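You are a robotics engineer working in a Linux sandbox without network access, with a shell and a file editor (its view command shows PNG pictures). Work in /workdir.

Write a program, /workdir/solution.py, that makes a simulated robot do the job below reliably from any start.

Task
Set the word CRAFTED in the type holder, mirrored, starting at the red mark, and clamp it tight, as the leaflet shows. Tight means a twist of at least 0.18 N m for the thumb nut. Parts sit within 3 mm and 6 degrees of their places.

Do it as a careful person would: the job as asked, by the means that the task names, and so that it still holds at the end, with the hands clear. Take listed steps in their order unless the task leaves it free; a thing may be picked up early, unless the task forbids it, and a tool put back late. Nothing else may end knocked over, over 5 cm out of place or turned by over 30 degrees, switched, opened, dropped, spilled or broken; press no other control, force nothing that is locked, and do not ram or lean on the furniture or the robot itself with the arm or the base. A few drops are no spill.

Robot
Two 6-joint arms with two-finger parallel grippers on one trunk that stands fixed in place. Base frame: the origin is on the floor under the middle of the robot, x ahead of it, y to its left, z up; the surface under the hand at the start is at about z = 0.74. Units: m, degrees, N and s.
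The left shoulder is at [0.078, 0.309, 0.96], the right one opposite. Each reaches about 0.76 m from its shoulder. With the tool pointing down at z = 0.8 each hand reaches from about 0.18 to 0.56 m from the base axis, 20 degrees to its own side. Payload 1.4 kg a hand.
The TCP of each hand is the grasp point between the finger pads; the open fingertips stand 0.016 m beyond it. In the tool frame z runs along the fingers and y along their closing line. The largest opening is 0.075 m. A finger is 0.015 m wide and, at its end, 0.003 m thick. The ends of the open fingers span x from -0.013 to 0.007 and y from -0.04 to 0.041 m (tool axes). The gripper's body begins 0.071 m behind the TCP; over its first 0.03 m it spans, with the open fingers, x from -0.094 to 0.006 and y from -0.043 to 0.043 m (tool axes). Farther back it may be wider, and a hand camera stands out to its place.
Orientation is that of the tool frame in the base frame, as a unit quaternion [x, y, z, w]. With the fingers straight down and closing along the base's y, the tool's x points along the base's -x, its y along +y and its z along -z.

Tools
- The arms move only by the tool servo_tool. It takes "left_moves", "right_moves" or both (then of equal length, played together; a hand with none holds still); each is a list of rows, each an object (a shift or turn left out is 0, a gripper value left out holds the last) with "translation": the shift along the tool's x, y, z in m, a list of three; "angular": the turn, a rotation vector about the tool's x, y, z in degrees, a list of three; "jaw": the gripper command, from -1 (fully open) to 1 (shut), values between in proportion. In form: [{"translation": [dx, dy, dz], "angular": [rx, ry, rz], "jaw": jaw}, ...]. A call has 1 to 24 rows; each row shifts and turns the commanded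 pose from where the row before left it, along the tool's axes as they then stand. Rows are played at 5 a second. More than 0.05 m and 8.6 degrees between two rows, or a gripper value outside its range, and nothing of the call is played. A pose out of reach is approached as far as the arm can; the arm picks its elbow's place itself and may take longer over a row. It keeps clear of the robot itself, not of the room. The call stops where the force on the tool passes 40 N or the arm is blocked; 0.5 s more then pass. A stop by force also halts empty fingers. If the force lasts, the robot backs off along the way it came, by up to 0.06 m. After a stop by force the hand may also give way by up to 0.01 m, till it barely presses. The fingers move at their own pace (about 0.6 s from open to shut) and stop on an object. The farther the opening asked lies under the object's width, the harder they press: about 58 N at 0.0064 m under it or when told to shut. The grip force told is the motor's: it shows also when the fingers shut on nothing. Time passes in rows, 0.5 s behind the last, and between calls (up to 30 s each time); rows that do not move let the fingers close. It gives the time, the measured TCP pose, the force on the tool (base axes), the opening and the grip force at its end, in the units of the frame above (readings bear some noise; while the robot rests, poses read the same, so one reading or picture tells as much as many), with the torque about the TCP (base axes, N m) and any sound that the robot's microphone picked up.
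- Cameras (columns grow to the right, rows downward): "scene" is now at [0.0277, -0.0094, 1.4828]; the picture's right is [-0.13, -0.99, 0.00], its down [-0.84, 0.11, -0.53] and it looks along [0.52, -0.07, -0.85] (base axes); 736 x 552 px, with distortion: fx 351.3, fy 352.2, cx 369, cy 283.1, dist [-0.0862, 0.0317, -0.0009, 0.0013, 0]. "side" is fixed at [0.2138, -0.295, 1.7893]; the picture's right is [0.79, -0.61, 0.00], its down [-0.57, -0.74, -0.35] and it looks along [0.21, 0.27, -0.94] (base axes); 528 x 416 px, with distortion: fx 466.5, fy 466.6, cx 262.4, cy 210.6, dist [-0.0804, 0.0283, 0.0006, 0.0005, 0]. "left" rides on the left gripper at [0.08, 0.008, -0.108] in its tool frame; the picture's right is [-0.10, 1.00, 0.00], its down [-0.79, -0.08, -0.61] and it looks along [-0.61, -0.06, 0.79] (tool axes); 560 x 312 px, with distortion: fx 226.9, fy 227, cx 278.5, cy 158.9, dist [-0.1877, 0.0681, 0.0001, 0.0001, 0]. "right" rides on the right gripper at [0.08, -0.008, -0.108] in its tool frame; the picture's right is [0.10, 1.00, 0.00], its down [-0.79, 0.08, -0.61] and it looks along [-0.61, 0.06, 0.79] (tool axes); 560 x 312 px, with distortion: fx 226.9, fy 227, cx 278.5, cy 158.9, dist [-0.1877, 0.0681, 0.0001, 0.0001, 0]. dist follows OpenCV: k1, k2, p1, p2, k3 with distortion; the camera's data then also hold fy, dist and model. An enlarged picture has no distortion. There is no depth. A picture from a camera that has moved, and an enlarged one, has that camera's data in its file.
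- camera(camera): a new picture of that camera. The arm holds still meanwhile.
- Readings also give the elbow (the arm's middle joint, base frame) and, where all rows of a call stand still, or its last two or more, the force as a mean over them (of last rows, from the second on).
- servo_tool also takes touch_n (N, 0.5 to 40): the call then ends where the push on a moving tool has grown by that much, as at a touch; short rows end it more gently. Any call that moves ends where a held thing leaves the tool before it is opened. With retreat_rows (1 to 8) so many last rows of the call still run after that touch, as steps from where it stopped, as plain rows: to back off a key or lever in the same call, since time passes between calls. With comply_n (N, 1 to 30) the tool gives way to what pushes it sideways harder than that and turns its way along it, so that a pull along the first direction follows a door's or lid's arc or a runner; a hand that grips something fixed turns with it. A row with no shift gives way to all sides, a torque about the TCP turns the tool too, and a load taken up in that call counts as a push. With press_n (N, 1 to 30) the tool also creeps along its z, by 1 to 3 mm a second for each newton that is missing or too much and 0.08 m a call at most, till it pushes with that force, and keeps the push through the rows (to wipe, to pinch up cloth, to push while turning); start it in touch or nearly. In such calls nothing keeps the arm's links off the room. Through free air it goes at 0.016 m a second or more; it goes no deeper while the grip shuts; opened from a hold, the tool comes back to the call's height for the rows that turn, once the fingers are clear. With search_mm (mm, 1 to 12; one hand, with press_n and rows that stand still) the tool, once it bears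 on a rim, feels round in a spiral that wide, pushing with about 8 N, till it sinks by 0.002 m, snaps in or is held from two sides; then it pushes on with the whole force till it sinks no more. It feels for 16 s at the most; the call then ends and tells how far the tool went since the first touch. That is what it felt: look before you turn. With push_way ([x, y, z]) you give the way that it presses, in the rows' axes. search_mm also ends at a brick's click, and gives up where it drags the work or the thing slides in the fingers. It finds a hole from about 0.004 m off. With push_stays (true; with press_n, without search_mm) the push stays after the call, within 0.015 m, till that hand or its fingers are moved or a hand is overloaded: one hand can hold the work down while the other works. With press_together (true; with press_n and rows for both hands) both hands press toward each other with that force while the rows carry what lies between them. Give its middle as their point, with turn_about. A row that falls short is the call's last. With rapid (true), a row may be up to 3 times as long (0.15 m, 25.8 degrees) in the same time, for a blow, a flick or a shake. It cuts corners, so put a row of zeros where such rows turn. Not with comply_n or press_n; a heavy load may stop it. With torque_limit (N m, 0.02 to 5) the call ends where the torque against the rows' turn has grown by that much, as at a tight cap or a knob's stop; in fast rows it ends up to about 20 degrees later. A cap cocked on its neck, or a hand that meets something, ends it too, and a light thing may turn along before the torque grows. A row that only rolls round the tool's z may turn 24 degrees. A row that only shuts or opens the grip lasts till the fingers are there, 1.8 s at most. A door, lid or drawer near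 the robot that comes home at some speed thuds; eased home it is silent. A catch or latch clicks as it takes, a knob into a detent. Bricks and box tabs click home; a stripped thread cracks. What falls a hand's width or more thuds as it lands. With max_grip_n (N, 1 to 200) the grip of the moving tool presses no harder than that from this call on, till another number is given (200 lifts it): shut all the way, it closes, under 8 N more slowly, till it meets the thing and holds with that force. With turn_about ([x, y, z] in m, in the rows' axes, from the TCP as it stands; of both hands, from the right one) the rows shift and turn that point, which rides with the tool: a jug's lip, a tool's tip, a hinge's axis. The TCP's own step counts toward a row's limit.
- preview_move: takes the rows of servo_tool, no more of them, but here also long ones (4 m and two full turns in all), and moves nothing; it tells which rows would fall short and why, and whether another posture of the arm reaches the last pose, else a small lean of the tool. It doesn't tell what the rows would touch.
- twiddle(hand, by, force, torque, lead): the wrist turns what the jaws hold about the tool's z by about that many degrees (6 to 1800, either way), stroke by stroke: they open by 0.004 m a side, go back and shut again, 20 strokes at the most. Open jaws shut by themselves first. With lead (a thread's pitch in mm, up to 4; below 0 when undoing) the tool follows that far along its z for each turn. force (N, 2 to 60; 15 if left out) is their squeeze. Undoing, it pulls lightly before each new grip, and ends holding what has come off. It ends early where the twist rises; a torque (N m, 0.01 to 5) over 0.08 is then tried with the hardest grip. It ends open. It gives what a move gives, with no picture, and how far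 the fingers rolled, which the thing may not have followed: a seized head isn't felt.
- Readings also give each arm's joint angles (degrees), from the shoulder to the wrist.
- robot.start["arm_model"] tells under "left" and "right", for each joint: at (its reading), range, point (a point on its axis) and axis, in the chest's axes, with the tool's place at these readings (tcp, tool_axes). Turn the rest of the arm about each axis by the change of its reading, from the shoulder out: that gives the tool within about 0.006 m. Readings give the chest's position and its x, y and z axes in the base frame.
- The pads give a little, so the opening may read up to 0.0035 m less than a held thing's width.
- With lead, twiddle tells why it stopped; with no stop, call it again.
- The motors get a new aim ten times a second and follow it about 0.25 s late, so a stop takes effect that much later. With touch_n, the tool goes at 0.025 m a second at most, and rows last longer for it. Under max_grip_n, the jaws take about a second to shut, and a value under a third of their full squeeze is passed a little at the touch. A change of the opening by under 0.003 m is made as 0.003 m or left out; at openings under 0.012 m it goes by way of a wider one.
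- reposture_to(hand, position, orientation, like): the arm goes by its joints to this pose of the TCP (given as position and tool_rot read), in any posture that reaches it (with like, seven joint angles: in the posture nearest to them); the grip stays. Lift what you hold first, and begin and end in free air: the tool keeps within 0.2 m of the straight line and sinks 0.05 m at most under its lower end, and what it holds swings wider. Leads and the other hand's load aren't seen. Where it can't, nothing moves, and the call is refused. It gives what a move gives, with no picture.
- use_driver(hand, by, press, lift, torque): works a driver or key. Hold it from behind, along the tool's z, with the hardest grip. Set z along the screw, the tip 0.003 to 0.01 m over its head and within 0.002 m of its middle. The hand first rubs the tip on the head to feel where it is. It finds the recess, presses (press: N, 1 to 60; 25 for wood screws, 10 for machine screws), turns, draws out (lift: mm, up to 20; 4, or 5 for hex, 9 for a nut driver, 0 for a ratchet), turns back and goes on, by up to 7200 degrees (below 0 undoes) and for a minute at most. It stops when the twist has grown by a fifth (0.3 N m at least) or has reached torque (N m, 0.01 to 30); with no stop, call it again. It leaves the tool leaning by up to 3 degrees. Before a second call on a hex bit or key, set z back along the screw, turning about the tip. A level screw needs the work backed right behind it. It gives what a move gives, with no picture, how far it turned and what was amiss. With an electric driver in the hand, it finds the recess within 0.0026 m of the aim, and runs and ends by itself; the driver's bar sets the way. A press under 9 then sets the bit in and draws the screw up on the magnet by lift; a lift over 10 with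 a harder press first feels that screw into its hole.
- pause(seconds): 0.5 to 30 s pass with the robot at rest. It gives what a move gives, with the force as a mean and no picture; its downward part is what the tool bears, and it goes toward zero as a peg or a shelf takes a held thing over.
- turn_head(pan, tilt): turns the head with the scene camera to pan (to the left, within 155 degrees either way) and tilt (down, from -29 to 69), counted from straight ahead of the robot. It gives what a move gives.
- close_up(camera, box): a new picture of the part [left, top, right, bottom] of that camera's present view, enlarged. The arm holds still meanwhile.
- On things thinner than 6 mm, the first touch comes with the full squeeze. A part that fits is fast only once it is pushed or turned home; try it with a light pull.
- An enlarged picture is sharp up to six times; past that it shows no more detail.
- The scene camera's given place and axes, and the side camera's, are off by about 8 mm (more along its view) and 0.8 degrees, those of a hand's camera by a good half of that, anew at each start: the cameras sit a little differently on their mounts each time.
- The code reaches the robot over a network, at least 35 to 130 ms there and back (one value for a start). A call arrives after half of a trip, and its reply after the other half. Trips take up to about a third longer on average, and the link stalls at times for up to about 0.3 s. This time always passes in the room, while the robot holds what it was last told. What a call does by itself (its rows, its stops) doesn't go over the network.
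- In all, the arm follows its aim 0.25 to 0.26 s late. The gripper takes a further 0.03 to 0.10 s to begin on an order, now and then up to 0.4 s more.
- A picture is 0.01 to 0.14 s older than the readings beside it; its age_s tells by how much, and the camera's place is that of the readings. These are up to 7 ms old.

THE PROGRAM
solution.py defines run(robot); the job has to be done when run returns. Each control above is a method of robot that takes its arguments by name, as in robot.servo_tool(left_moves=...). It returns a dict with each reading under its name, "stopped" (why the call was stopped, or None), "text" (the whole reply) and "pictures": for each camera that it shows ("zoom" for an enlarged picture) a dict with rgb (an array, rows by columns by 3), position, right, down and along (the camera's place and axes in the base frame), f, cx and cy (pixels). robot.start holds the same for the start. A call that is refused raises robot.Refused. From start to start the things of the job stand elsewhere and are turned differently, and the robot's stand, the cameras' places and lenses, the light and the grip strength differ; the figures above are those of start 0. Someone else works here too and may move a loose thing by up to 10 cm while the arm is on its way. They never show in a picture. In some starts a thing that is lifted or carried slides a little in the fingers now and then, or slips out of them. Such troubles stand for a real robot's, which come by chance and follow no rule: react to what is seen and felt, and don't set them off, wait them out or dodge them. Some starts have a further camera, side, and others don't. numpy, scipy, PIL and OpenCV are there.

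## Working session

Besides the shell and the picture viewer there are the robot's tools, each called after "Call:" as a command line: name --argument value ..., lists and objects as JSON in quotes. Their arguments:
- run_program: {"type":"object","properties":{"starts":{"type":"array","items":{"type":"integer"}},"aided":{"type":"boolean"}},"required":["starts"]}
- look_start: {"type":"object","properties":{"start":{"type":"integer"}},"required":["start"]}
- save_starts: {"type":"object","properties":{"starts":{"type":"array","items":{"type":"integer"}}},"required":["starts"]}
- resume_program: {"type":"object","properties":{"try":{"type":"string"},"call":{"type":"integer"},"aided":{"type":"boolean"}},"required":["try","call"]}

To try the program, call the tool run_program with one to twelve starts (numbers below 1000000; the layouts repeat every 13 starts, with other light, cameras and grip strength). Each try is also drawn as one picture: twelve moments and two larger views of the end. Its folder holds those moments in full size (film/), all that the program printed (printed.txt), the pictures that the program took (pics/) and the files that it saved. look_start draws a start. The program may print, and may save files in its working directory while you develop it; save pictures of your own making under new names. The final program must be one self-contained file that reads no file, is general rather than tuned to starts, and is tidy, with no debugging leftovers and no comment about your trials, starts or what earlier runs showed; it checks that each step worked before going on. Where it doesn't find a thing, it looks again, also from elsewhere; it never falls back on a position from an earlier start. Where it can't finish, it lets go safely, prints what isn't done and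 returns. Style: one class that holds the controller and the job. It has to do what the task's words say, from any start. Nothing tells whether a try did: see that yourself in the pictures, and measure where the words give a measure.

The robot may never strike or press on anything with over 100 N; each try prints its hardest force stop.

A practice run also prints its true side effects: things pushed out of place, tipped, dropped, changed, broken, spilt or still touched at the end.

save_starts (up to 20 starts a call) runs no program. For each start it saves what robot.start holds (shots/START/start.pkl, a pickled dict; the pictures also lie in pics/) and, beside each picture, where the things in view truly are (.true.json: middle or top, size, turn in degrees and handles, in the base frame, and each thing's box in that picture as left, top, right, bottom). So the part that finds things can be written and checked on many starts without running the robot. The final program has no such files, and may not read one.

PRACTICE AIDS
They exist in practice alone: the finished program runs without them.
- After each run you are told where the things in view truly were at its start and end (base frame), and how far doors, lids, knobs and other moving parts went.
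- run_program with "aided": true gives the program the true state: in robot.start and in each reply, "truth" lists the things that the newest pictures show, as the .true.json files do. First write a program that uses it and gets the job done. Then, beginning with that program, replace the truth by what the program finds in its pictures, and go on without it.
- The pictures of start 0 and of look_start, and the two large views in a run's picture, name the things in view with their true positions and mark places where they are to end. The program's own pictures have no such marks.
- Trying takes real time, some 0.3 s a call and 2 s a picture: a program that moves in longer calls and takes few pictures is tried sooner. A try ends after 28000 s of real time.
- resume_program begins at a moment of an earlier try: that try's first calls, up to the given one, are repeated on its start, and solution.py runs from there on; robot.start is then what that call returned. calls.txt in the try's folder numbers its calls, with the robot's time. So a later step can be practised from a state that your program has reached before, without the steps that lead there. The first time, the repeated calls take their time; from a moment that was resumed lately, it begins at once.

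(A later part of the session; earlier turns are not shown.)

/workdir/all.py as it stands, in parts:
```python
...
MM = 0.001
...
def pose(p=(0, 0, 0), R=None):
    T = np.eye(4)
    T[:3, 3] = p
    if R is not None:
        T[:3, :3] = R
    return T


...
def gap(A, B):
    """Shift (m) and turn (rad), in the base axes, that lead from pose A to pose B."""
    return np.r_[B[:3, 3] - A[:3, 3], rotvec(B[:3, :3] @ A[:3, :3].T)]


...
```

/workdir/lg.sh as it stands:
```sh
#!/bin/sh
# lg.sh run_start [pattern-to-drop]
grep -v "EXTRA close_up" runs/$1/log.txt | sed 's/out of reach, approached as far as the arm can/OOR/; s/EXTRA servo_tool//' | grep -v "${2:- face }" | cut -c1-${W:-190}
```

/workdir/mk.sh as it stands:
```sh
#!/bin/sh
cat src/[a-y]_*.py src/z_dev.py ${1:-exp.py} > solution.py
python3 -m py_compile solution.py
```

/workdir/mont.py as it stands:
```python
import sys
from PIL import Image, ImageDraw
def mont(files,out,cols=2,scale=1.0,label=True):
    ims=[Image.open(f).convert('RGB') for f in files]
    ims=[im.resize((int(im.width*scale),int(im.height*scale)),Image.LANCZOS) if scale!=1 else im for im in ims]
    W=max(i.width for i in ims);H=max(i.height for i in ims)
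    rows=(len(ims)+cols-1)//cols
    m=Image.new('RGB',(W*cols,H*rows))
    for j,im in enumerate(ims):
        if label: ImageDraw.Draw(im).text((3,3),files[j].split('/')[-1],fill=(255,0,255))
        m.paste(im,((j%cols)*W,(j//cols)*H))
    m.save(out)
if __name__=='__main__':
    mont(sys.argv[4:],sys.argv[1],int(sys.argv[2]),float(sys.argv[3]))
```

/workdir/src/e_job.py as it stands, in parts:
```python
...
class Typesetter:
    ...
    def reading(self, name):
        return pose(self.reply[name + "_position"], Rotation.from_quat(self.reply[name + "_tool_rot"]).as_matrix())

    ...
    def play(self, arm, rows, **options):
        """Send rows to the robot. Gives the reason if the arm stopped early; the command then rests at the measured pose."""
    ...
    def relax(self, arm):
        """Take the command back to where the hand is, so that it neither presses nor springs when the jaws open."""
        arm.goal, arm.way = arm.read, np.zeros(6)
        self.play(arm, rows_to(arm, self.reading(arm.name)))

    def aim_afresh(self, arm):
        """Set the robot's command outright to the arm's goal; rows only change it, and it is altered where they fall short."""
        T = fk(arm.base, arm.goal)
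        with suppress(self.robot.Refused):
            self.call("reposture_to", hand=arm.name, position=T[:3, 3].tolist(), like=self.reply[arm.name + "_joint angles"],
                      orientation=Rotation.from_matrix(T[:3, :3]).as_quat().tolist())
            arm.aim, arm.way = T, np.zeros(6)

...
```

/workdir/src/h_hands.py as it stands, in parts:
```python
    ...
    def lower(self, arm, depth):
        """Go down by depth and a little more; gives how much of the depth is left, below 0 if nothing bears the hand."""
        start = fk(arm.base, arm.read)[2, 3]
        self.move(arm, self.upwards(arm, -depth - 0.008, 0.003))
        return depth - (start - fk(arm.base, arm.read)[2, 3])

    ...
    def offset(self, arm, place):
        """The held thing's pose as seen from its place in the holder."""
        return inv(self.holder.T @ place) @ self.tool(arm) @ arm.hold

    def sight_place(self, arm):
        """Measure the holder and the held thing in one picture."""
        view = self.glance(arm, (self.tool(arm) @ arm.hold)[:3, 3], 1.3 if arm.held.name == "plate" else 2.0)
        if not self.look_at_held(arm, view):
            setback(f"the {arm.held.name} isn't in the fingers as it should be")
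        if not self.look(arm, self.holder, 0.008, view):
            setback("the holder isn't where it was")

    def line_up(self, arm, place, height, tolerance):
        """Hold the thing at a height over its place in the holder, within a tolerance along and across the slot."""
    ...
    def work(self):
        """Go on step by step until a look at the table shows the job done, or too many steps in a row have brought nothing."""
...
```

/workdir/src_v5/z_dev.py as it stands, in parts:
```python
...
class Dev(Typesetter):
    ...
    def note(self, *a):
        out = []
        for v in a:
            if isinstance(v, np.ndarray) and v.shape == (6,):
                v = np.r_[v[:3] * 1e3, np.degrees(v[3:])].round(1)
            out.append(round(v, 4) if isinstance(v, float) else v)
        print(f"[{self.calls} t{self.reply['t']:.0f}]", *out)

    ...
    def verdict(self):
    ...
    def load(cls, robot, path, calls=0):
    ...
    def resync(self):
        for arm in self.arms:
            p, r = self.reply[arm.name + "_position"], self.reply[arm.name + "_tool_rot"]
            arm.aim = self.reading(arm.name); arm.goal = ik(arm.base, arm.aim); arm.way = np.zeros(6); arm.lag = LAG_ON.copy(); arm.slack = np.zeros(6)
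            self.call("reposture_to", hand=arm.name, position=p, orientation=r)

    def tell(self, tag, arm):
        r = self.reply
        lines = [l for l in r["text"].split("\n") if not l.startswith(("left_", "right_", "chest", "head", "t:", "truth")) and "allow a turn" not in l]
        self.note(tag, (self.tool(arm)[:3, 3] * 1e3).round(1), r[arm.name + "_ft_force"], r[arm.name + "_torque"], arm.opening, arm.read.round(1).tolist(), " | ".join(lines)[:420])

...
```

View /tmp/m.png

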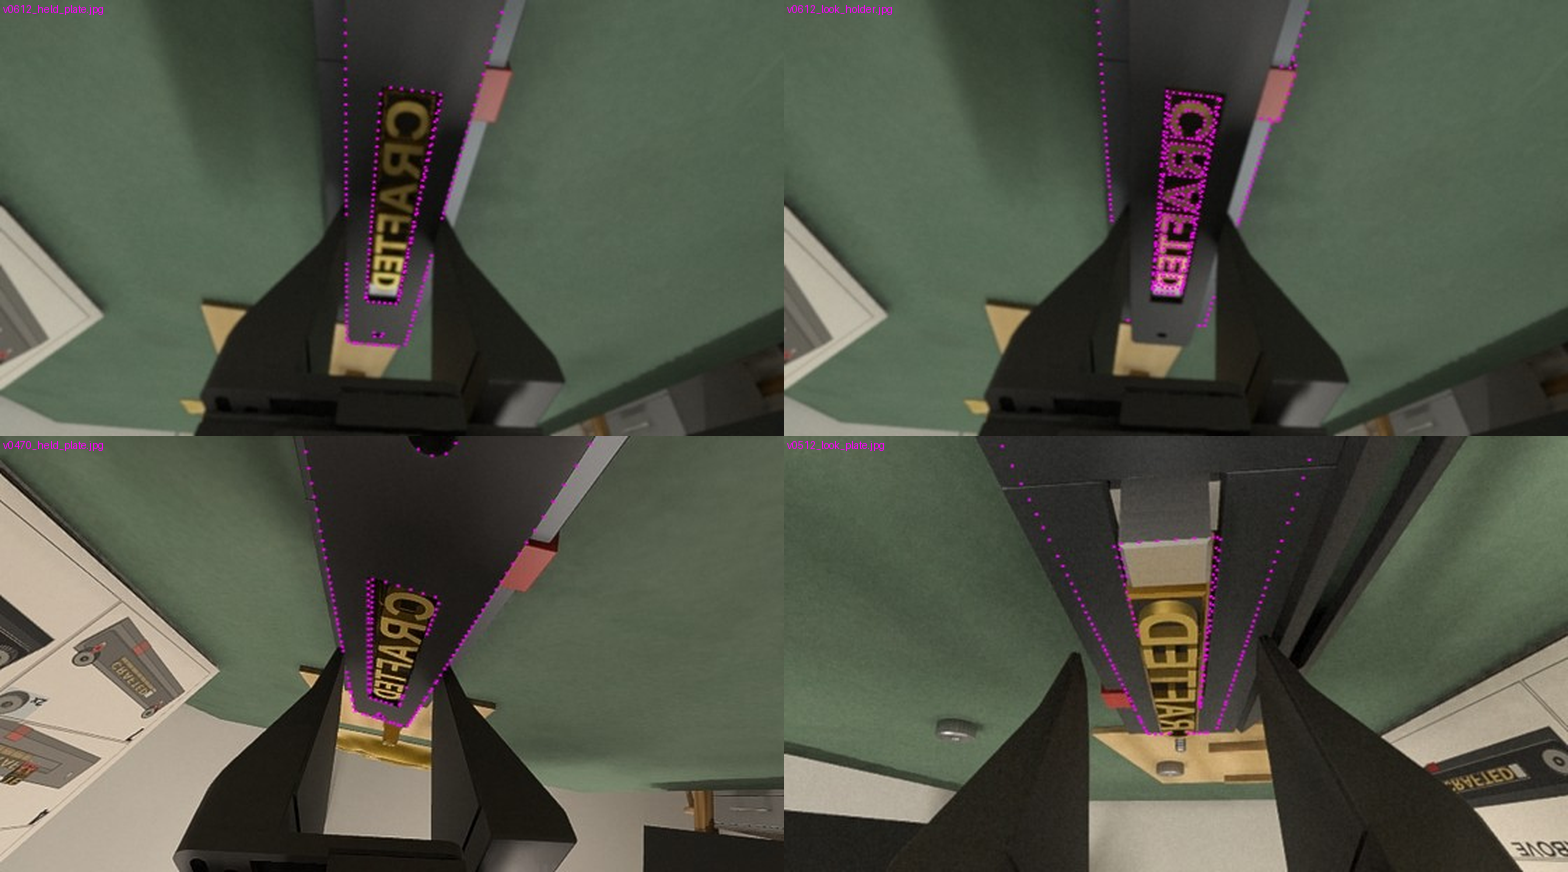

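```bash
cd /workdir && cat > exp_tmp.py <<'EOF'


class Done(Exception):
    pass


class Short(Dev):
    def set_plate(self, arm, place):
        self.line_up(arm, place, 0.0195, (0.002, 0.002))
        for off in ((1.5, 0), (0, 2), (-2, -1), (1.5, -1.5), (-1.5, 1.5), (2, 1)):
            self.line_up(arm, place @ pose([off[0] * MM, off[1] * MM, 0]), 0.0145, (0.0012, 0.0012))
            left = self.lower(arm, self.offset(arm, place)[2, 3] - 0.008)
            self.sight_place(arm)
            self.note("lowered", off, left, gap(pose(), self.offset(arm, place)))
            if self.offset(arm, place)[2, 3] > 0.007:
                self.relax(arm)
                self.play(arm, [{}] * 3, press_n=8, search_mm=4, push_way=(-self.reading(arm.name)[2, :3]).round(3).tolist())
                self.tell("search", arm)
                arm.goal, arm.aim, arm.way = arm.read, self.reading(arm.name), np.zeros(6)
                self.sight_place(arm)
                self.note("searched", gap(pose(), self.offset(arm, place)))
                self.aim_afresh(arm)
            self.relax(arm)
        raise Done


def run(robot):
    J = Short.load(robot, "045_start50/s437.pkl")
    J.calls = 0
    J.resync()
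    with suppress(Done):
        J.work()
    J.verdict()
EOF
./mk.sh exp_tmp.py; python3 mont.py /tmp/m.png 2 1.0 runs/045_start47/v0483_survey.jpg runs/045_start47/v0523_survey.jpg; ls runs/045_start47/pics | tail -40 | grep png | tr '\n' ' '
```

```text
568_zoom.png 570_zoom.png 577_zoom.png 578_zoom.png 579_zoom.png 580_zoom.png 581_zoom.png 582_zoom.png 583_zoom.png 584_zoom.png 585_zoom.png 586_zoom.png 587_zoom.png 588_zoom.png 589_zoom.png 590_zoom.png 591_zoom.png 592_zoom.png 593_zoom.png 594_zoom.png 
```

Call:
resume_program --try "045_start50" --call 437 --aided true

```text
start 50: the program ran to its end; ended at 1464 s after 92 calls; force stops 0; side effects: type plate is still touched; picture: runs/046_start50/film.png
truly, at the start (base frame, m): type holder middle [0.48, -0.08, 0.758], turned -83.0 degrees; brass letter c middle [0.553, 0.305, 0.747], turned 80.0 degrees; brass letter r middle [0.557, 0.229, 0.761], turned 34.0 degrees; brass letter a middle [0.483, 0.109, 0.761], turned -159.0 degrees; brass letter f middle [0.562, -0.041, 0.755], turned 2.0 degrees; brass letter t middle [0.519, 0.112, 0.761], turned 87.0 degrees; brass letter e middle [0.47, 0.238, 0.761], turned -96.0 degrees; brass letter d middle [0.67, 0.194, 0.755], turned -157.0 degrees; blank spacer middle [0.56, 0.047, 0.752], turned 92.0 degrees; clamp plate middle [0.575, -0.335, 0.756], turned -90.0 degrees; thumb nut middle [0.505, -0.33, 0.751], turned 90.0 degrees; thumb nut middle [0.4, -0.211, 0.745], turned 131.0 degrees; clamp plate board middle [0.54, -0.335, 0.747], turned -90.0 degrees; yellow duster middle [0.541, 0.434, 0.75], its own corners [[0.682, 0.357, 0.741], [0.617, 0.542, 0.741], [0.438, 0.536, 0.743], [0.431, 0.359, 0.741]], 58%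 lying open; brass letter p middle [0.468, 0.176, 0.761], turned 87.0 degrees; brass letter g middle [0.521, 0.174, 0.761], turned -96.0 degrees
truly, at the end (base frame, m): type holder middle [0.48, -0.08, 0.758], turned -83.0 degrees; brass letter c middle [0.487, -0.13, 0.765], turned -84.0 degrees; brass letter r middle [0.485, -0.115, 0.765], turned -84.0 degrees; brass letter a middle [0.484, -0.099, 0.765], turned -84.0 degrees; brass letter f middle [0.482, -0.085, 0.765], turned -84.0 degrees; brass letter t middle [0.48, -0.071, 0.765], turned -84.0 degrees; brass letter e middle [0.479, -0.058, 0.765], turned -84.0 degrees; brass letter d middle [0.477, -0.043, 0.765], turned -84.0 degrees; blank spacer middle [0.475, -0.029, 0.762], turned 97.0 degrees; clamp plate middle [0.484, -0.082, 0.779], turned -84.0 degrees; thumb nut middle [0.505, -0.33, 0.751], turned 90.0 degrees; thumb nut middle [0.4, -0.211, 0.745], turned 131.0 degrees; clamp plate board middle [0.54, -0.335, 0.747], turned -90.0 degrees; brass letter p middle [0.468, 0.176, 0.761], turned 87.0 degrees; brass letter g middle [0.521, 0.174, 0.761], turned -96.0 degrees; letter board middle [0.521, 0.174, 0.743], turned -92.0 degrees
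cpu 260; setbacks 0:  []
```

```bash
cd /workdir && W=420 ./lg.sh $(ls runs | tail -1) | grep -v "line_up\|EXTRA\| {"
```

```text
[4 t970] survey 6 []
[4 t970] advance plate upright right direct [-5.0, 65.0, 51.0, 61.0, 18.0, -97.0]
[12 t994] take plate [ 0.2  0.3 -0.2]
[25 t1052] lowered (1.5, 0) 0.0021 [ 1.9 -0.1 10.6 -0.1 -0.4 -0.2]
[27 t1082] search [484.1 -82.8 788.2] [2.8, 1.8, 9.9] [-0.12, 0.16, 0.11] 0.0371 [26.5, 48.0, 79.3, 41.7, 17.4, -70.7] the right tool went since the first touch: [0.0003, 0.0004, -0.0003]
[28 t1082] searched [ 1.8  1.  10.8  1.2 -0.2 -0.5]
[35 t1114] lowered (0, 2) 0.0047 [ 0.5  2.3 13.6 -0.4 -0.4  0.4]
[37 t1144] search [486.9 -81.8 791.1] [1.3, 2.6, 10.1] [-0.07, 0.19, 0.05] 0.0371 [25.7, 48.6, 77.6, 43.2, 19.6, -71.7] the right tool went since the first touch: [0.0006, 0.0005, -0.0003]
[38 t1144] searched [-0.8  3.6 13.5 -0.6 -0.2 -0.5]
[47 t1189] lowered (-2, -1) 0.0024 [-1.3  2.3 11.   0.1 -0.1 -0.4]
[49 t1218] search [486.1 -80.6 787.7] [3.2, 2.7, 10.9] [-0.24, 0.33, -0.01] 0.0371 [25.3, 48.5, 78.7, 41.7, 21.4, -71.3] the right tool went since the first touch: [0.0002, 0.0004, -0.0005]
[50 t1218] searched [-1.9  2.4 10.5 -0.9  0.1 -0.5]
[59 t1265] lowered (1.5, -1.5) 0.0018 [ 1.6 -1.1 10.4 -0.2  0.1 -0.7]
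[61 t1295] search [483.5 -83.6 786.5] [3.1, 2.2, 11.3] [-0.23, 0.19, 0.03] 0.0371 [24.6, 44.9, 86.3, 34.4, 22.6, -71.8] the right tool went since the first touch: [0.0003, 0.0005, -0.0004]
[62 t1295] searched [ 0.4  0.8 10.5  2.2 -0.3 -0.4]
[75 t1358] lowered (-1.5, 1.5) -0.0058 [-1.1 -0.4  2.8 -0.5 -0.5  0.2]
[86 t1422] lowered (2, 1) 0.0028 [ 1.6  2.5 11.2  0.1 -0.1 -0.5]
[88 t1451] search [486.5 -84.2 786. ] [1.8, 2.1, 10.2] [-0.19, 0.22, -0.06] 0.0371 [23.2, 46.2, 84.1, 36.4, 26.1, -73.0] the right tool went since the first touch: [0.0, 0.0003, -0.0006]
[89 t1451] searched [ 0.8  2.5 10.6 -0.1 -0.7 -0.4]
[92 t1464] end c(50,1,25) r(35,1,25) a(19,2,25) f(5,1,25) t(-9,1,25) e(-22,2,25) d(-37,2,25) spacer(-51,1,22) plate(2,4,39)
```

```bash
cd /workdir; ls; wc -l src/*; cat mk.sh mkr.sh mkp.sh lg.sh build.py
```

```text
__pycache__
a.txt
all.py
arm.pkl
b.txt
base0.py
build.py
dev.py
ed.py
exp.py
exp_drop.py
exp_drop2.py
exp_full.py
exp_plate.tpl
exp_res.py
exp_res.tpl
exp_tmp.py
final.py
gl.pkl
he.pkl
kin0.py
lg.sh
m1.py
m2.py
m3.py
m4.py
m5.py
m6.py
m7.py
m8.py
m9.py
mk.sh
mkp.sh
mkr.sh
mon.txt
mont.py
pics
plot.py
runs
shots
solution.py
src
src_v1
src_v2
src_v3
src_v4
src_v5
start0
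t1.py
t10.py
t11.py
t12.py
t13.py
t14.py
t15.py
t16.py
t17.py
t18.py
t19.py
t2.py
t20.py
t21.py
t3.py
t4.py
t5.py
t6.py
t7.py
t8.py
t9.py
t_plan.py
t_survey.py
tru.py
v1.py
v2.py
v3.py
v4.py
v5.py
vw.py
   319 src/a_geom.py
   111 src/b_parts.py
   196 src/c_find.py
   212 src/d_arm.py
   338 src/e_job.py
   330 src/f_survey.py
   149 src/g_plan.py
   352 src/h_hands.py
     4 src/head.txt
   181 src/z_dev.py
  2192 total
#!/bin/sh
cat src/[a-y]_*.py src/z_dev.py ${1:-exp.py} > solution.py
python3 -m py_compile solution.py
#!/bin/sh
sed "s#GOAL#$2#; s#STATE#$1#" exp_res.tpl > exp_tmp.py && ./mk.sh exp_tmp.py
#!/bin/sh
sed "s#FRACTION#$2#; s#STATE#$1#" exp_plate.tpl > exp_tmp.py && ./mk.sh exp_tmp.py
#!/bin/sh
# lg.sh run_start [pattern-to-drop]
grep -v "EXTRA close_up" runs/$1/log.txt | sed 's/out of reach, approached as far as the arm can/OOR/; s/EXTRA servo_tool//' | grep -v "${2:- face }" | cut -c1-${W:-190}
"""Builds final.py: the sources without the development notes."""
import ast, glob, sys
text = open('src/head.txt').read() + "".join(open(f).read() for f in sorted(glob.glob('src/[a-y]_*.py')))
lines = [l for l in text.split("\n") if not l.strip().startswith(("self.note(", "self.note2("))]
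text = "\n".join(lines).rstrip("\n") + "\n\n\ndef run(robot):\n    Typesetter(robot).work()\n"
ast.parse(text)
open('final.py', 'w').write(text)
print(len(lines), "lines; longest", max(map(len, lines)))
```

```bash
cd /workdir; cat src/h_hands.py
```

```text
    # ------------------------------------------------------------ taking and putting

    def check_face(self, item, view):
        """Make sure from close by that a standing letter is the one it was taken for, and turned as it seemed."""
        if item.name in GLYPHS and item.stance == "upright":
            face = apply(item.T, [0, 0, 0.03])
            match = read_face(view, face, face[2], 0.002, item.name)
            self.note("face", item.name, match.name, match.score, wrap(match.yaw - yaw_of(item.T)))
            if match.score > 0.55 and (match.name != item.name or abs(wrap(match.yaw - yaw_of(item.T))) > 45):
                setback(f"the {item.name} reads as something else from close by")

    def close_in(self, arm, item, grip):
        """Bring the open fingers round a thing, looking and correcting until they are at the grip."""
        for attempt in range(6):
            if not self.settle(arm, self.joints_for(arm, item.T @ grip), 0.0018, 0.0013):
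                setback(f"something stops the hand above the {item.name}")
            if not self.look(arm, item, 0.005, self.glance(arm, middle_of(item), 1.5 if item.name == "plate" else 3.5)):
                setback(f"the {item.name} isn't between the fingers")
            miss = gap(item.T @ grip, self.tool(arm))[:3] / (1 + 0.12 * attempt + 0.5 * (item.stance in LYING))
            self.note2("take", item.name, (miss * 1e3).round(1))
            if abs(miss[2]) < 0.0013 and np.linalg.norm(miss[:2]) < 0.002:
                return
        setback(f"the fingers don't get to the {item.name}")

    def take(self, arm, item, grip):
        """Pick a thing up; grip is the tool's pose in the thing's frame. Fingers that catch a piece's wide foot try again higher."""
        least, most = width_across(item, item.T @ grip)
        narrow, wide = (self.tightness((item.T @ grip)[None], most + 2 * spare, item)[0] for spare in (SPARE, AMPLE))
        opening, item.sure = most + 2 * (AMPLE if wide < narrow + 0.3 else SPARE), False
        self.failed_grips.append(item.T @ grip)
        self.hover(arm, self.joints_for(arm, item.T @ grip), jaw=jaw_for(opening))
        view = self.glance(arm, middle_of(item), 1.5 if item.name == "plate" else 2.4)
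        if not self.look(arm, item, 0.018, view):
            setback(f"the {item.name} isn't where it was")
        self.check_face(item, view)
        for rise in (0.0, 0.0025):
            self.close_in(arm, item, inv(item.T) @ shifted(item.T @ grip, rise * UP))
            self.set_jaw(arm, 0, max_grip_n=40)
            if arm.opening < most + 0.001:
                break
            self.note("opening", arm.opening, least, most)
            self.relax(arm)
            self.set_jaw(arm, opening)
        if not least - 0.004 < arm.opening < most + 0.001:
            self.note("opening", arm.opening, least, most)
            setback(f"the grip on the {item.name} is wrong")
        arm.held, arm.hold, arm.hold_known = item, hold_on(item, self.tool(arm)), False
        item.T = self.tool(arm) @ arm.hold
        self.loose = [other for other in self.loose if other is not item]
        self.relax(arm)
        self.move(arm, self.upwards(arm, 0.02, 0.005))
        if arm.opening < least - 0.004:
            setback(f"the {item.name} slipped out")
        self.failed_grips = []

    def lower(self, arm, depth):
        """Go down by depth and a little more; gives how much of the depth is left, below 0 if nothing bears the hand."""
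        start = fk(arm.base, arm.read)[2, 3]
        self.move(arm, self.upwards(arm, -depth - 0.008, 0.003))
        return depth - (start - fk(arm.base, arm.read)[2, 3])

    def let_go(self, arm):
        self.relax(arm)
        self.set_jaw(arm, min(arm.opening + 2 * SPARE, 0.075))
        arm.held = None
        self.move(arm, self.upwards(arm, 0.03, 0.006))

    def feasible(self, arm, tool):
        """Whether the hand can bring what it holds to this pose of the tool."""
        return np.isfinite(self.reach_cost(arm, tool[None]) + self.tightness(tool[None], arm.opening, arm.held, 0.002))[0]

    def set_down(self, arm, rest):
        """Put the held thing down at about this pose. If it has slid in the fingers, the hand turns to make up for it where it can."""
        tool = rest @ inv(arm.hold)
        self.travel(arm, self.joints_for(arm, tool))
        if self.look_at_held(arm, self.glance(arm, self.tool(arm)[:3, 3], 1.3 if arm.held.name == "plate" else 3)):
            tool = rest @ inv(arm.hold) if self.feasible(arm, rest @ inv(arm.hold)) else tool
        feet = [apply(T, arm.held.form.corners)[:, 2].min() for T in (rest, tool @ arm.hold)]
        self.settle(arm, lifted(arm.base, self.joints_for(arm, tool), 0.008 + feet[0] - feet[1]))
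        if self.lower(arm, 0.008) < -0.005:
            self.lower(arm, 0.0)
        if arm.held.name == "nut":
            self.nut_rests.insert(0, tool @ arm.hold)
        self.let_go(arm)

    # ------------------------------------------------------------ setting things in the holder

    def offset(self, arm, place):
        """The held thing's pose as seen from its place in the holder."""
        return inv(self.holder.T @ place) @ self.tool(arm) @ arm.hold

    def sight_place(self, arm):
        """Measure the holder and the held thing in one picture."""
        view = self.glance(arm, (self.tool(arm) @ arm.hold)[:3, 3], 1.3 if arm.held.name == "plate" else 2.0)
        if not self.look_at_held(arm, view):
            setback(f"the {arm.held.name} isn't in the fingers as it should be")
        if not self.look(arm, self.holder, 0.008, view):
            setback("the holder isn't where it was")

    def line_up(self, arm, place, height, tolerance):
        """Hold the thing at a height over its place in the holder, within a tolerance along and across the slot."""
        marks = np.array([(-STUD_AT, 0, 0), (STUD_AT, 0, 0)]) * MM * (arm.held.name == "plate")
        for attempt in range(8):
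            if not self.feasible(arm, shifted(self.holder.T @ place, 0.003 * UP) @ inv(arm.hold)):
                setback(f"the {arm.held.name} can't be set the way it is held")
            self.settle(arm, self.joints_for(arm, shifted(self.holder.T @ place, height * UP) @ inv(arm.hold)), min(tolerance), 0.002)
            self.sight_place(arm)
            offset = self.offset(arm, place)
            self.note("line_up", arm.held.name, gap(pose(), offset))
            if np.all(np.abs(apply(offset, marks) - marks)[:, :2] < np.multiply(tolerance, 1 + 0.12 * attempt)) and lean_of(offset) < 3 + attempt / 2:
                return
        setback(f"the {arm.held.name} doesn't line up")

    def slide(self, arm, by):
        """Lead the held piece along the slot towards the red mark."""
        self.relax(arm)
        tool = self.tool(arm)
        start = self.joints_for(arm, tool) - arm.read
        steps = between(np.zeros(3), self.holder.T[:3, 0] * by - 0.001 * UP, int(by / 0.002) + 1)
        self.move(arm, [self.joints_for(arm, shifted(tool, step)) - start for step in steps])

    def set_piece(self, arm, place):
        """Lower the held piece into the slot beside the last one and slide it up to that.

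        The spacer has little room: it keeps away from the last letter, and if it lands on the slot's end it is slid off that.
        """
        name = arm.held.name
        for _ in range(4):
            if name == SPACER:
                self.line_up(arm, place, 0.033, (0.0015, 0.0015))
            self.line_up(arm, place, 0.015, (0.0018 if name == SPACER else 0.003, 0.0009))
            left = self.lower(arm, self.offset(arm, place)[2, 3])
            self.note("lowered", left)
            if name == SPACER and left > 0.004:
                self.slide(arm, 0.006)
                left = self.lower(arm, self.offset(arm, place)[2, 3])
                self.note("lowered again", left)
            if left < 0.004:
                self.slide(arm, packed(name)[0, 3] - place[0, 3] + 0.008)
                return self.let_go(arm)
            self.relax(arm)
        setback(f"the {name} doesn't go into the slot")

    def set_plate(self, arm, place):
        """Lower the held plate over the row and the studs until the fingertips rest on the holder."""
        self.line_up(arm, place, 0.0195, (0.002, 0.002))
        for _ in range(6):
            self.line_up(arm, place, 0.0145, (0.0008, 0.0008))
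            left = self.lower(arm, self.offset(arm, place)[2, 3])
            self.sight_place(arm)
            offset = self.offset(arm, place)
            self.note("lowered", left, gap(pose(), offset))
            if left < 0.004 and lean_of(offset) < 3:
                return self.let_go(arm)
            self.relax(arm)
        setback("the plate doesn't go over the studs")

    def set_nut(self, arm, place):
        """Put the held nut on its stud. Where it lands on the stud's top, that known height corrects its seen distance."""
        for _ in range(8):
            self.line_up(arm, place, 0.0075, (0.0008, 0.0008))
            self.lower(arm, self.offset(arm, place)[2, 3] - 0.002)
            self.sight_place(arm)
            seen = self.offset(arm, place)[:3, 3]
            ray = self.offset(arm, place)[:3, :3] @ (inv(arm.hold) @ arm.eye)[:3, 3]
            height = seen[2] - ray[2] * (seen[:2] @ ray[:2]) / (ray[:2] @ ray[:2])
            self.note("nut lowered", (seen * 1e3).round(1), height)
            if height < -0.003:
                arm.hold, arm.refuge = arm.hold @ NUT_OVER, arm.refuge @ NUT_OVER
                setback("the nut slides over the thread, so it is upside down")
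            if height < 0.0016 and np.linalg.norm(seen[:2]) < 0.0025:
                return self.let_go(arm)
            step = ray / ray[2] * np.clip((STUD_TOP - THREAD_START) * MM - seen[2], -0.002, 0.002)
            arm.hold = arm.hold @ pose(step @ self.offset(arm, place)[:3, :3])
            self.relax(arm)
        setback("the nut doesn't go on its stud")

    def entry(self, name):
        """Where in the holder a piece is lowered: some way from the last one."""
        edge = apply(inv(self.holder.T), self.row[-1].T[:3, 3])[0] / MM - WIDTHS[self.row[-1].name] / 2 if self.row else SLOT_END
        return pose(np.array([edge - (2.5 if name == SPACER else 6) - WIDTHS[name] / 2, 0, SLOT_FLOOR]) * MM)

    def advance(self, item, place, finish):
        """Make one move with a thing: to its place in the holder, where finish sets it, or else to a free spot. False if there is none."""
        goal, top = self.holder.T @ place, apply(item.T, item.form.corners)[:, 2].max()
        for item.floor in FLOORS[FLOORS < top - 0.002]:
            if move := self.plan_plate(item, goal) if item is self.plate else self.plan(item, goal, finish is not None):
                break
        else:
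            item.sure = False
            return False
        arm = move.arm
        self.note("advance", item.name, item.stance, arm.name, "direct" if move.rest is None else (move.rest[:2, 3].round(2), round(yaw_of(move.rest))), self.joints_for(arm, item.T @ move.grip).round().tolist())
        self.take(arm, item, move.grip)
        arm.refuge = self.refuge(arm, item)
        if move.rest is not None:
            self.set_down(arm, move.rest)
            self.detours += 1
            return True
        self.hover(arm, self.joints_for(arm, self.holder.T @ place @ inv(arm.hold)))
        if item.name != "plate":
            self.look_at_held(arm, self.glance(arm, self.tool(arm)[:3, 3], 3.5))
        self.sight_place(arm)
        finish(arm, place)
        return True

    # ------------------------------------------------------------ tightening

    def sweep(self, plan, start, end, sink=0.0):
        """Joints that turn the fingers round the nut from one heading to another, sinking meanwhile."""
        steps = between(np.array([start, 0]), np.array([end, sink]), int(abs(end - start) / 7.6) + 1)
        return [self.joints_for(plan.arm, shifted(self.stroke_pose(plan.nut, yaw, plan.tilt), -depth * UP)) for yaw, depth in steps]

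    def sight_nut(self, plan, reach):
        """Measure the holder and the nut on its stud; gives the nut's height in the holder (mm)."""
        view = self.glance(plan.arm, plan.nut.T[:3, 3], 2.0)
        if not (self.look(plan.arm, self.holder, reach, view) and self.look(plan.arm, plan.nut, 0.003, view)):
            setback("the nut isn't on its stud")
        return (inv(self.holder.T) @ plan.nut.T)[2, 3] / MM

    def wind_back(self, plan):
        """Bring the open fingers round the nut to the beginning of a stroke; gives the nut's height."""
        arm = plan.arm
        self.move(arm, self.sweep(plan, heading(-self.tool(arm)[:3, 0]), plan.first))
        height = self.sight_nut(plan, 0.005)
        for _ in range(3):
            start, = self.sweep(plan, plan.first, plan.first)
            if np.linalg.norm(gap(fk(arm.base, start), fk(arm.base, arm.read))[:3]) < 0.003:
                break
            self.settle(arm, start)
            height = self.sight_nut(plan, 0.005)
        return height

    def grip_nut(self, arm, force):
        self.set_jaw(arm, 0, max_grip_n=force)
        if not 0.021 < arm.opening < 0.029:
            self.note("opening", arm.opening)
            setback("the grip on the nut is wrong")

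    def run_down(self, plan):
        """Spin the nut down in quick strokes under a light grip, until it is near the plate or sinks no more."""
        heights, stroke = [self.wind_back(plan)], (plan.first - plan.last) / 360
        while heights[-1] > NUT_DOWN and (len(heights) < 6 or heights[-6] - heights[-1] > 2 * stroke):
            self.grip_nut(plan.arm, 25)
            self.move(plan.arm, self.sweep(plan, plan.first, plan.last, 0.002))
            self.set_jaw(plan.arm, NUT_ROOM)
            heights.append(self.wind_back(plan))
        self.note("heights", np.round(heights, 1).tolist())

    def feel_stroke(self, plan, stride):
        """One stroke under the full grip, in steps that get small as it resists. Gives the greatest twist beyond the joints' friction."""
        arm, yaw, twists = plan.arm, plan.first - 12, [0.0]
        self.move(arm, self.sweep(plan, plan.first, yaw))
        friction = np.clip(self.reply[arm.name + "_torque"][2], 0.06, 0.2)
        self.grip_nut(arm, 200)
        while yaw > plan.last and twists[-1] < TWIST and sum(twist > 0.1 for twist in twists) < 16:
            step = stride if twists[-1] < 0.08 else 3
            self.move(arm, self.sweep(plan, yaw, yaw - step))
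            yaw -= step
            twists.append(self.reply[arm.name + "_torque"][2] - friction)
        self.note("twists", friction, np.round(twists[1:], 2).tolist())
        self.relax(arm)
        self.set_jaw(arm, NUT_ROOM)
        return max(twists)

    def screw_down(self, side):
        """Turn a nut down its stud until it is tight on the plate."""
        plan = self.plan_strokes(self.nuts[side]) or setback("no hand can turn the nut")
        arm = plan.arm
        self.hover(arm, self.sweep(plan, plan.first, plan.first)[0], jaw=jaw_for(NUT_ROOM))
        self.sight_nut(plan, 0.018)
        self.turning = plan.nut
        self.settle(arm, self.sweep(plan, plan.first, plan.first)[0])
        self.run_down(plan)
        for _ in range(int(1800 / (plan.first - plan.last))):
            twist = self.feel_stroke(plan, 3 if side in self.tight else 7)
            height = self.wind_back(plan)
            self.note("stroke", twist, height)
            if twist > 0.8 * TWIST:
                if height > NUT_DOWN + 0.7:
                    setback("the nut binds before it is down")
                return self.tight.append(side)
        setback("the nut doesn't get tight")

    # ------------------------------------------------------------ the order of the work

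    def missing(self):
        """The steps that aren't done yet, in their order."""
        steps = [f"set the {name}" for name in ROW[len(self.row):]] + ["put the plate on"] * (not self.plate_on)
        return steps + ["put a nut on"] * (2 - len(self.nuts)) + ["tighten a nut"] * (len(TIGHTENING) - len(self.tight))

    def next_step(self):
        """Make the next move of the job. What lies on the holder and doesn't belong there yet is cleared away first."""
        if len(self.nuts) == 2:
            self.screw_down(TIGHTENING[len(self.tight)])
            return
        self.tight = []
        if len(self.row) < len(ROW):
            place, finish = self.entry(ROW[len(self.row)]), self.set_piece
            item = self.find(ROW[len(self.row)], self.holder.T)
        elif not self.plate_on:
            place, finish = pose([0, 0, (PLATE_SEAT + 3) * MM]), self.set_plate
            item = self.plate or self.look_around() or self.plate or setback("the plate is not to be seen")
        else:
            place, finish = pose([(-1 if 1 in self.nuts else 1) * STUD_AT * MM, 0, THREAD_START * MM]), self.set_nut
            item = self.find_nut(self.holder.T @ place)
        strays = [other for other in self.loose if other is not item and other.name != "unknown" and other.support > 0.5 and self.on_holder(other, 0)]
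        if not any(self.advance(other, place, None) for other in strays) and not self.advance(item, place, finish):
            setback(f"no hand can get at the {item.name}")

    def free_hands(self):
        """Put down what a hand still holds, and open fingers that are shut on something."""
        for arm in self.arms:
            if arm.held and arm.opening > 0.006 and arm.refuge is not None:
                rest, arm.refuge = arm.refuge, None
                self.relax(arm)
                self.set_down(arm, rest)
            elif arm.held or self.reply[arm.name + "_gripper_force"] > 5:
                self.let_go(arm)

    def work(self):
        """Go on step by step until a look at the table shows the job done, or too many steps in a row have brought nothing."""
        fewest, relapses = len(self.missing()), 0
        while self.stalls < PATIENCE:
            detours = self.detours
            try:
                self.free_hands()
                self.survey()
                self.note("survey", len(self.missing()), [(item.name, item.stance[0], round(item.support, 2)) for item in self.loose if item.stance != "upright" or not item.sure])
                if not self.missing():
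                    return
                if len(self.missing()) < fewest:
                    fewest, self.stalls, self.detours, detours = len(self.missing()), 0, 0, 0
                elif len(self.missing()) > fewest and relapses < 3:
                    fewest, relapses = len(self.missing()), relapses + 1
                for arm in self.arms:
                    self.calibrate(arm)
                self.next_step()
            except (InterruptedError, self.robot.Refused) as trouble:
                print(f"Looking again, as {trouble}.")
            self.stalls += self.detours == detours or self.detours > 4
        self.give_up()

    def give_up(self):
        """Leave the hands empty and clear, and tell what isn't done."""
        for _ in range(4):
            with suppress(InterruptedError, self.robot.Refused):
                self.free_hands()
                for arm in self.arms:
                    self.park(arm)
        print("Not done:", ", ".join(self.missing()) or "the last look at the work")
```

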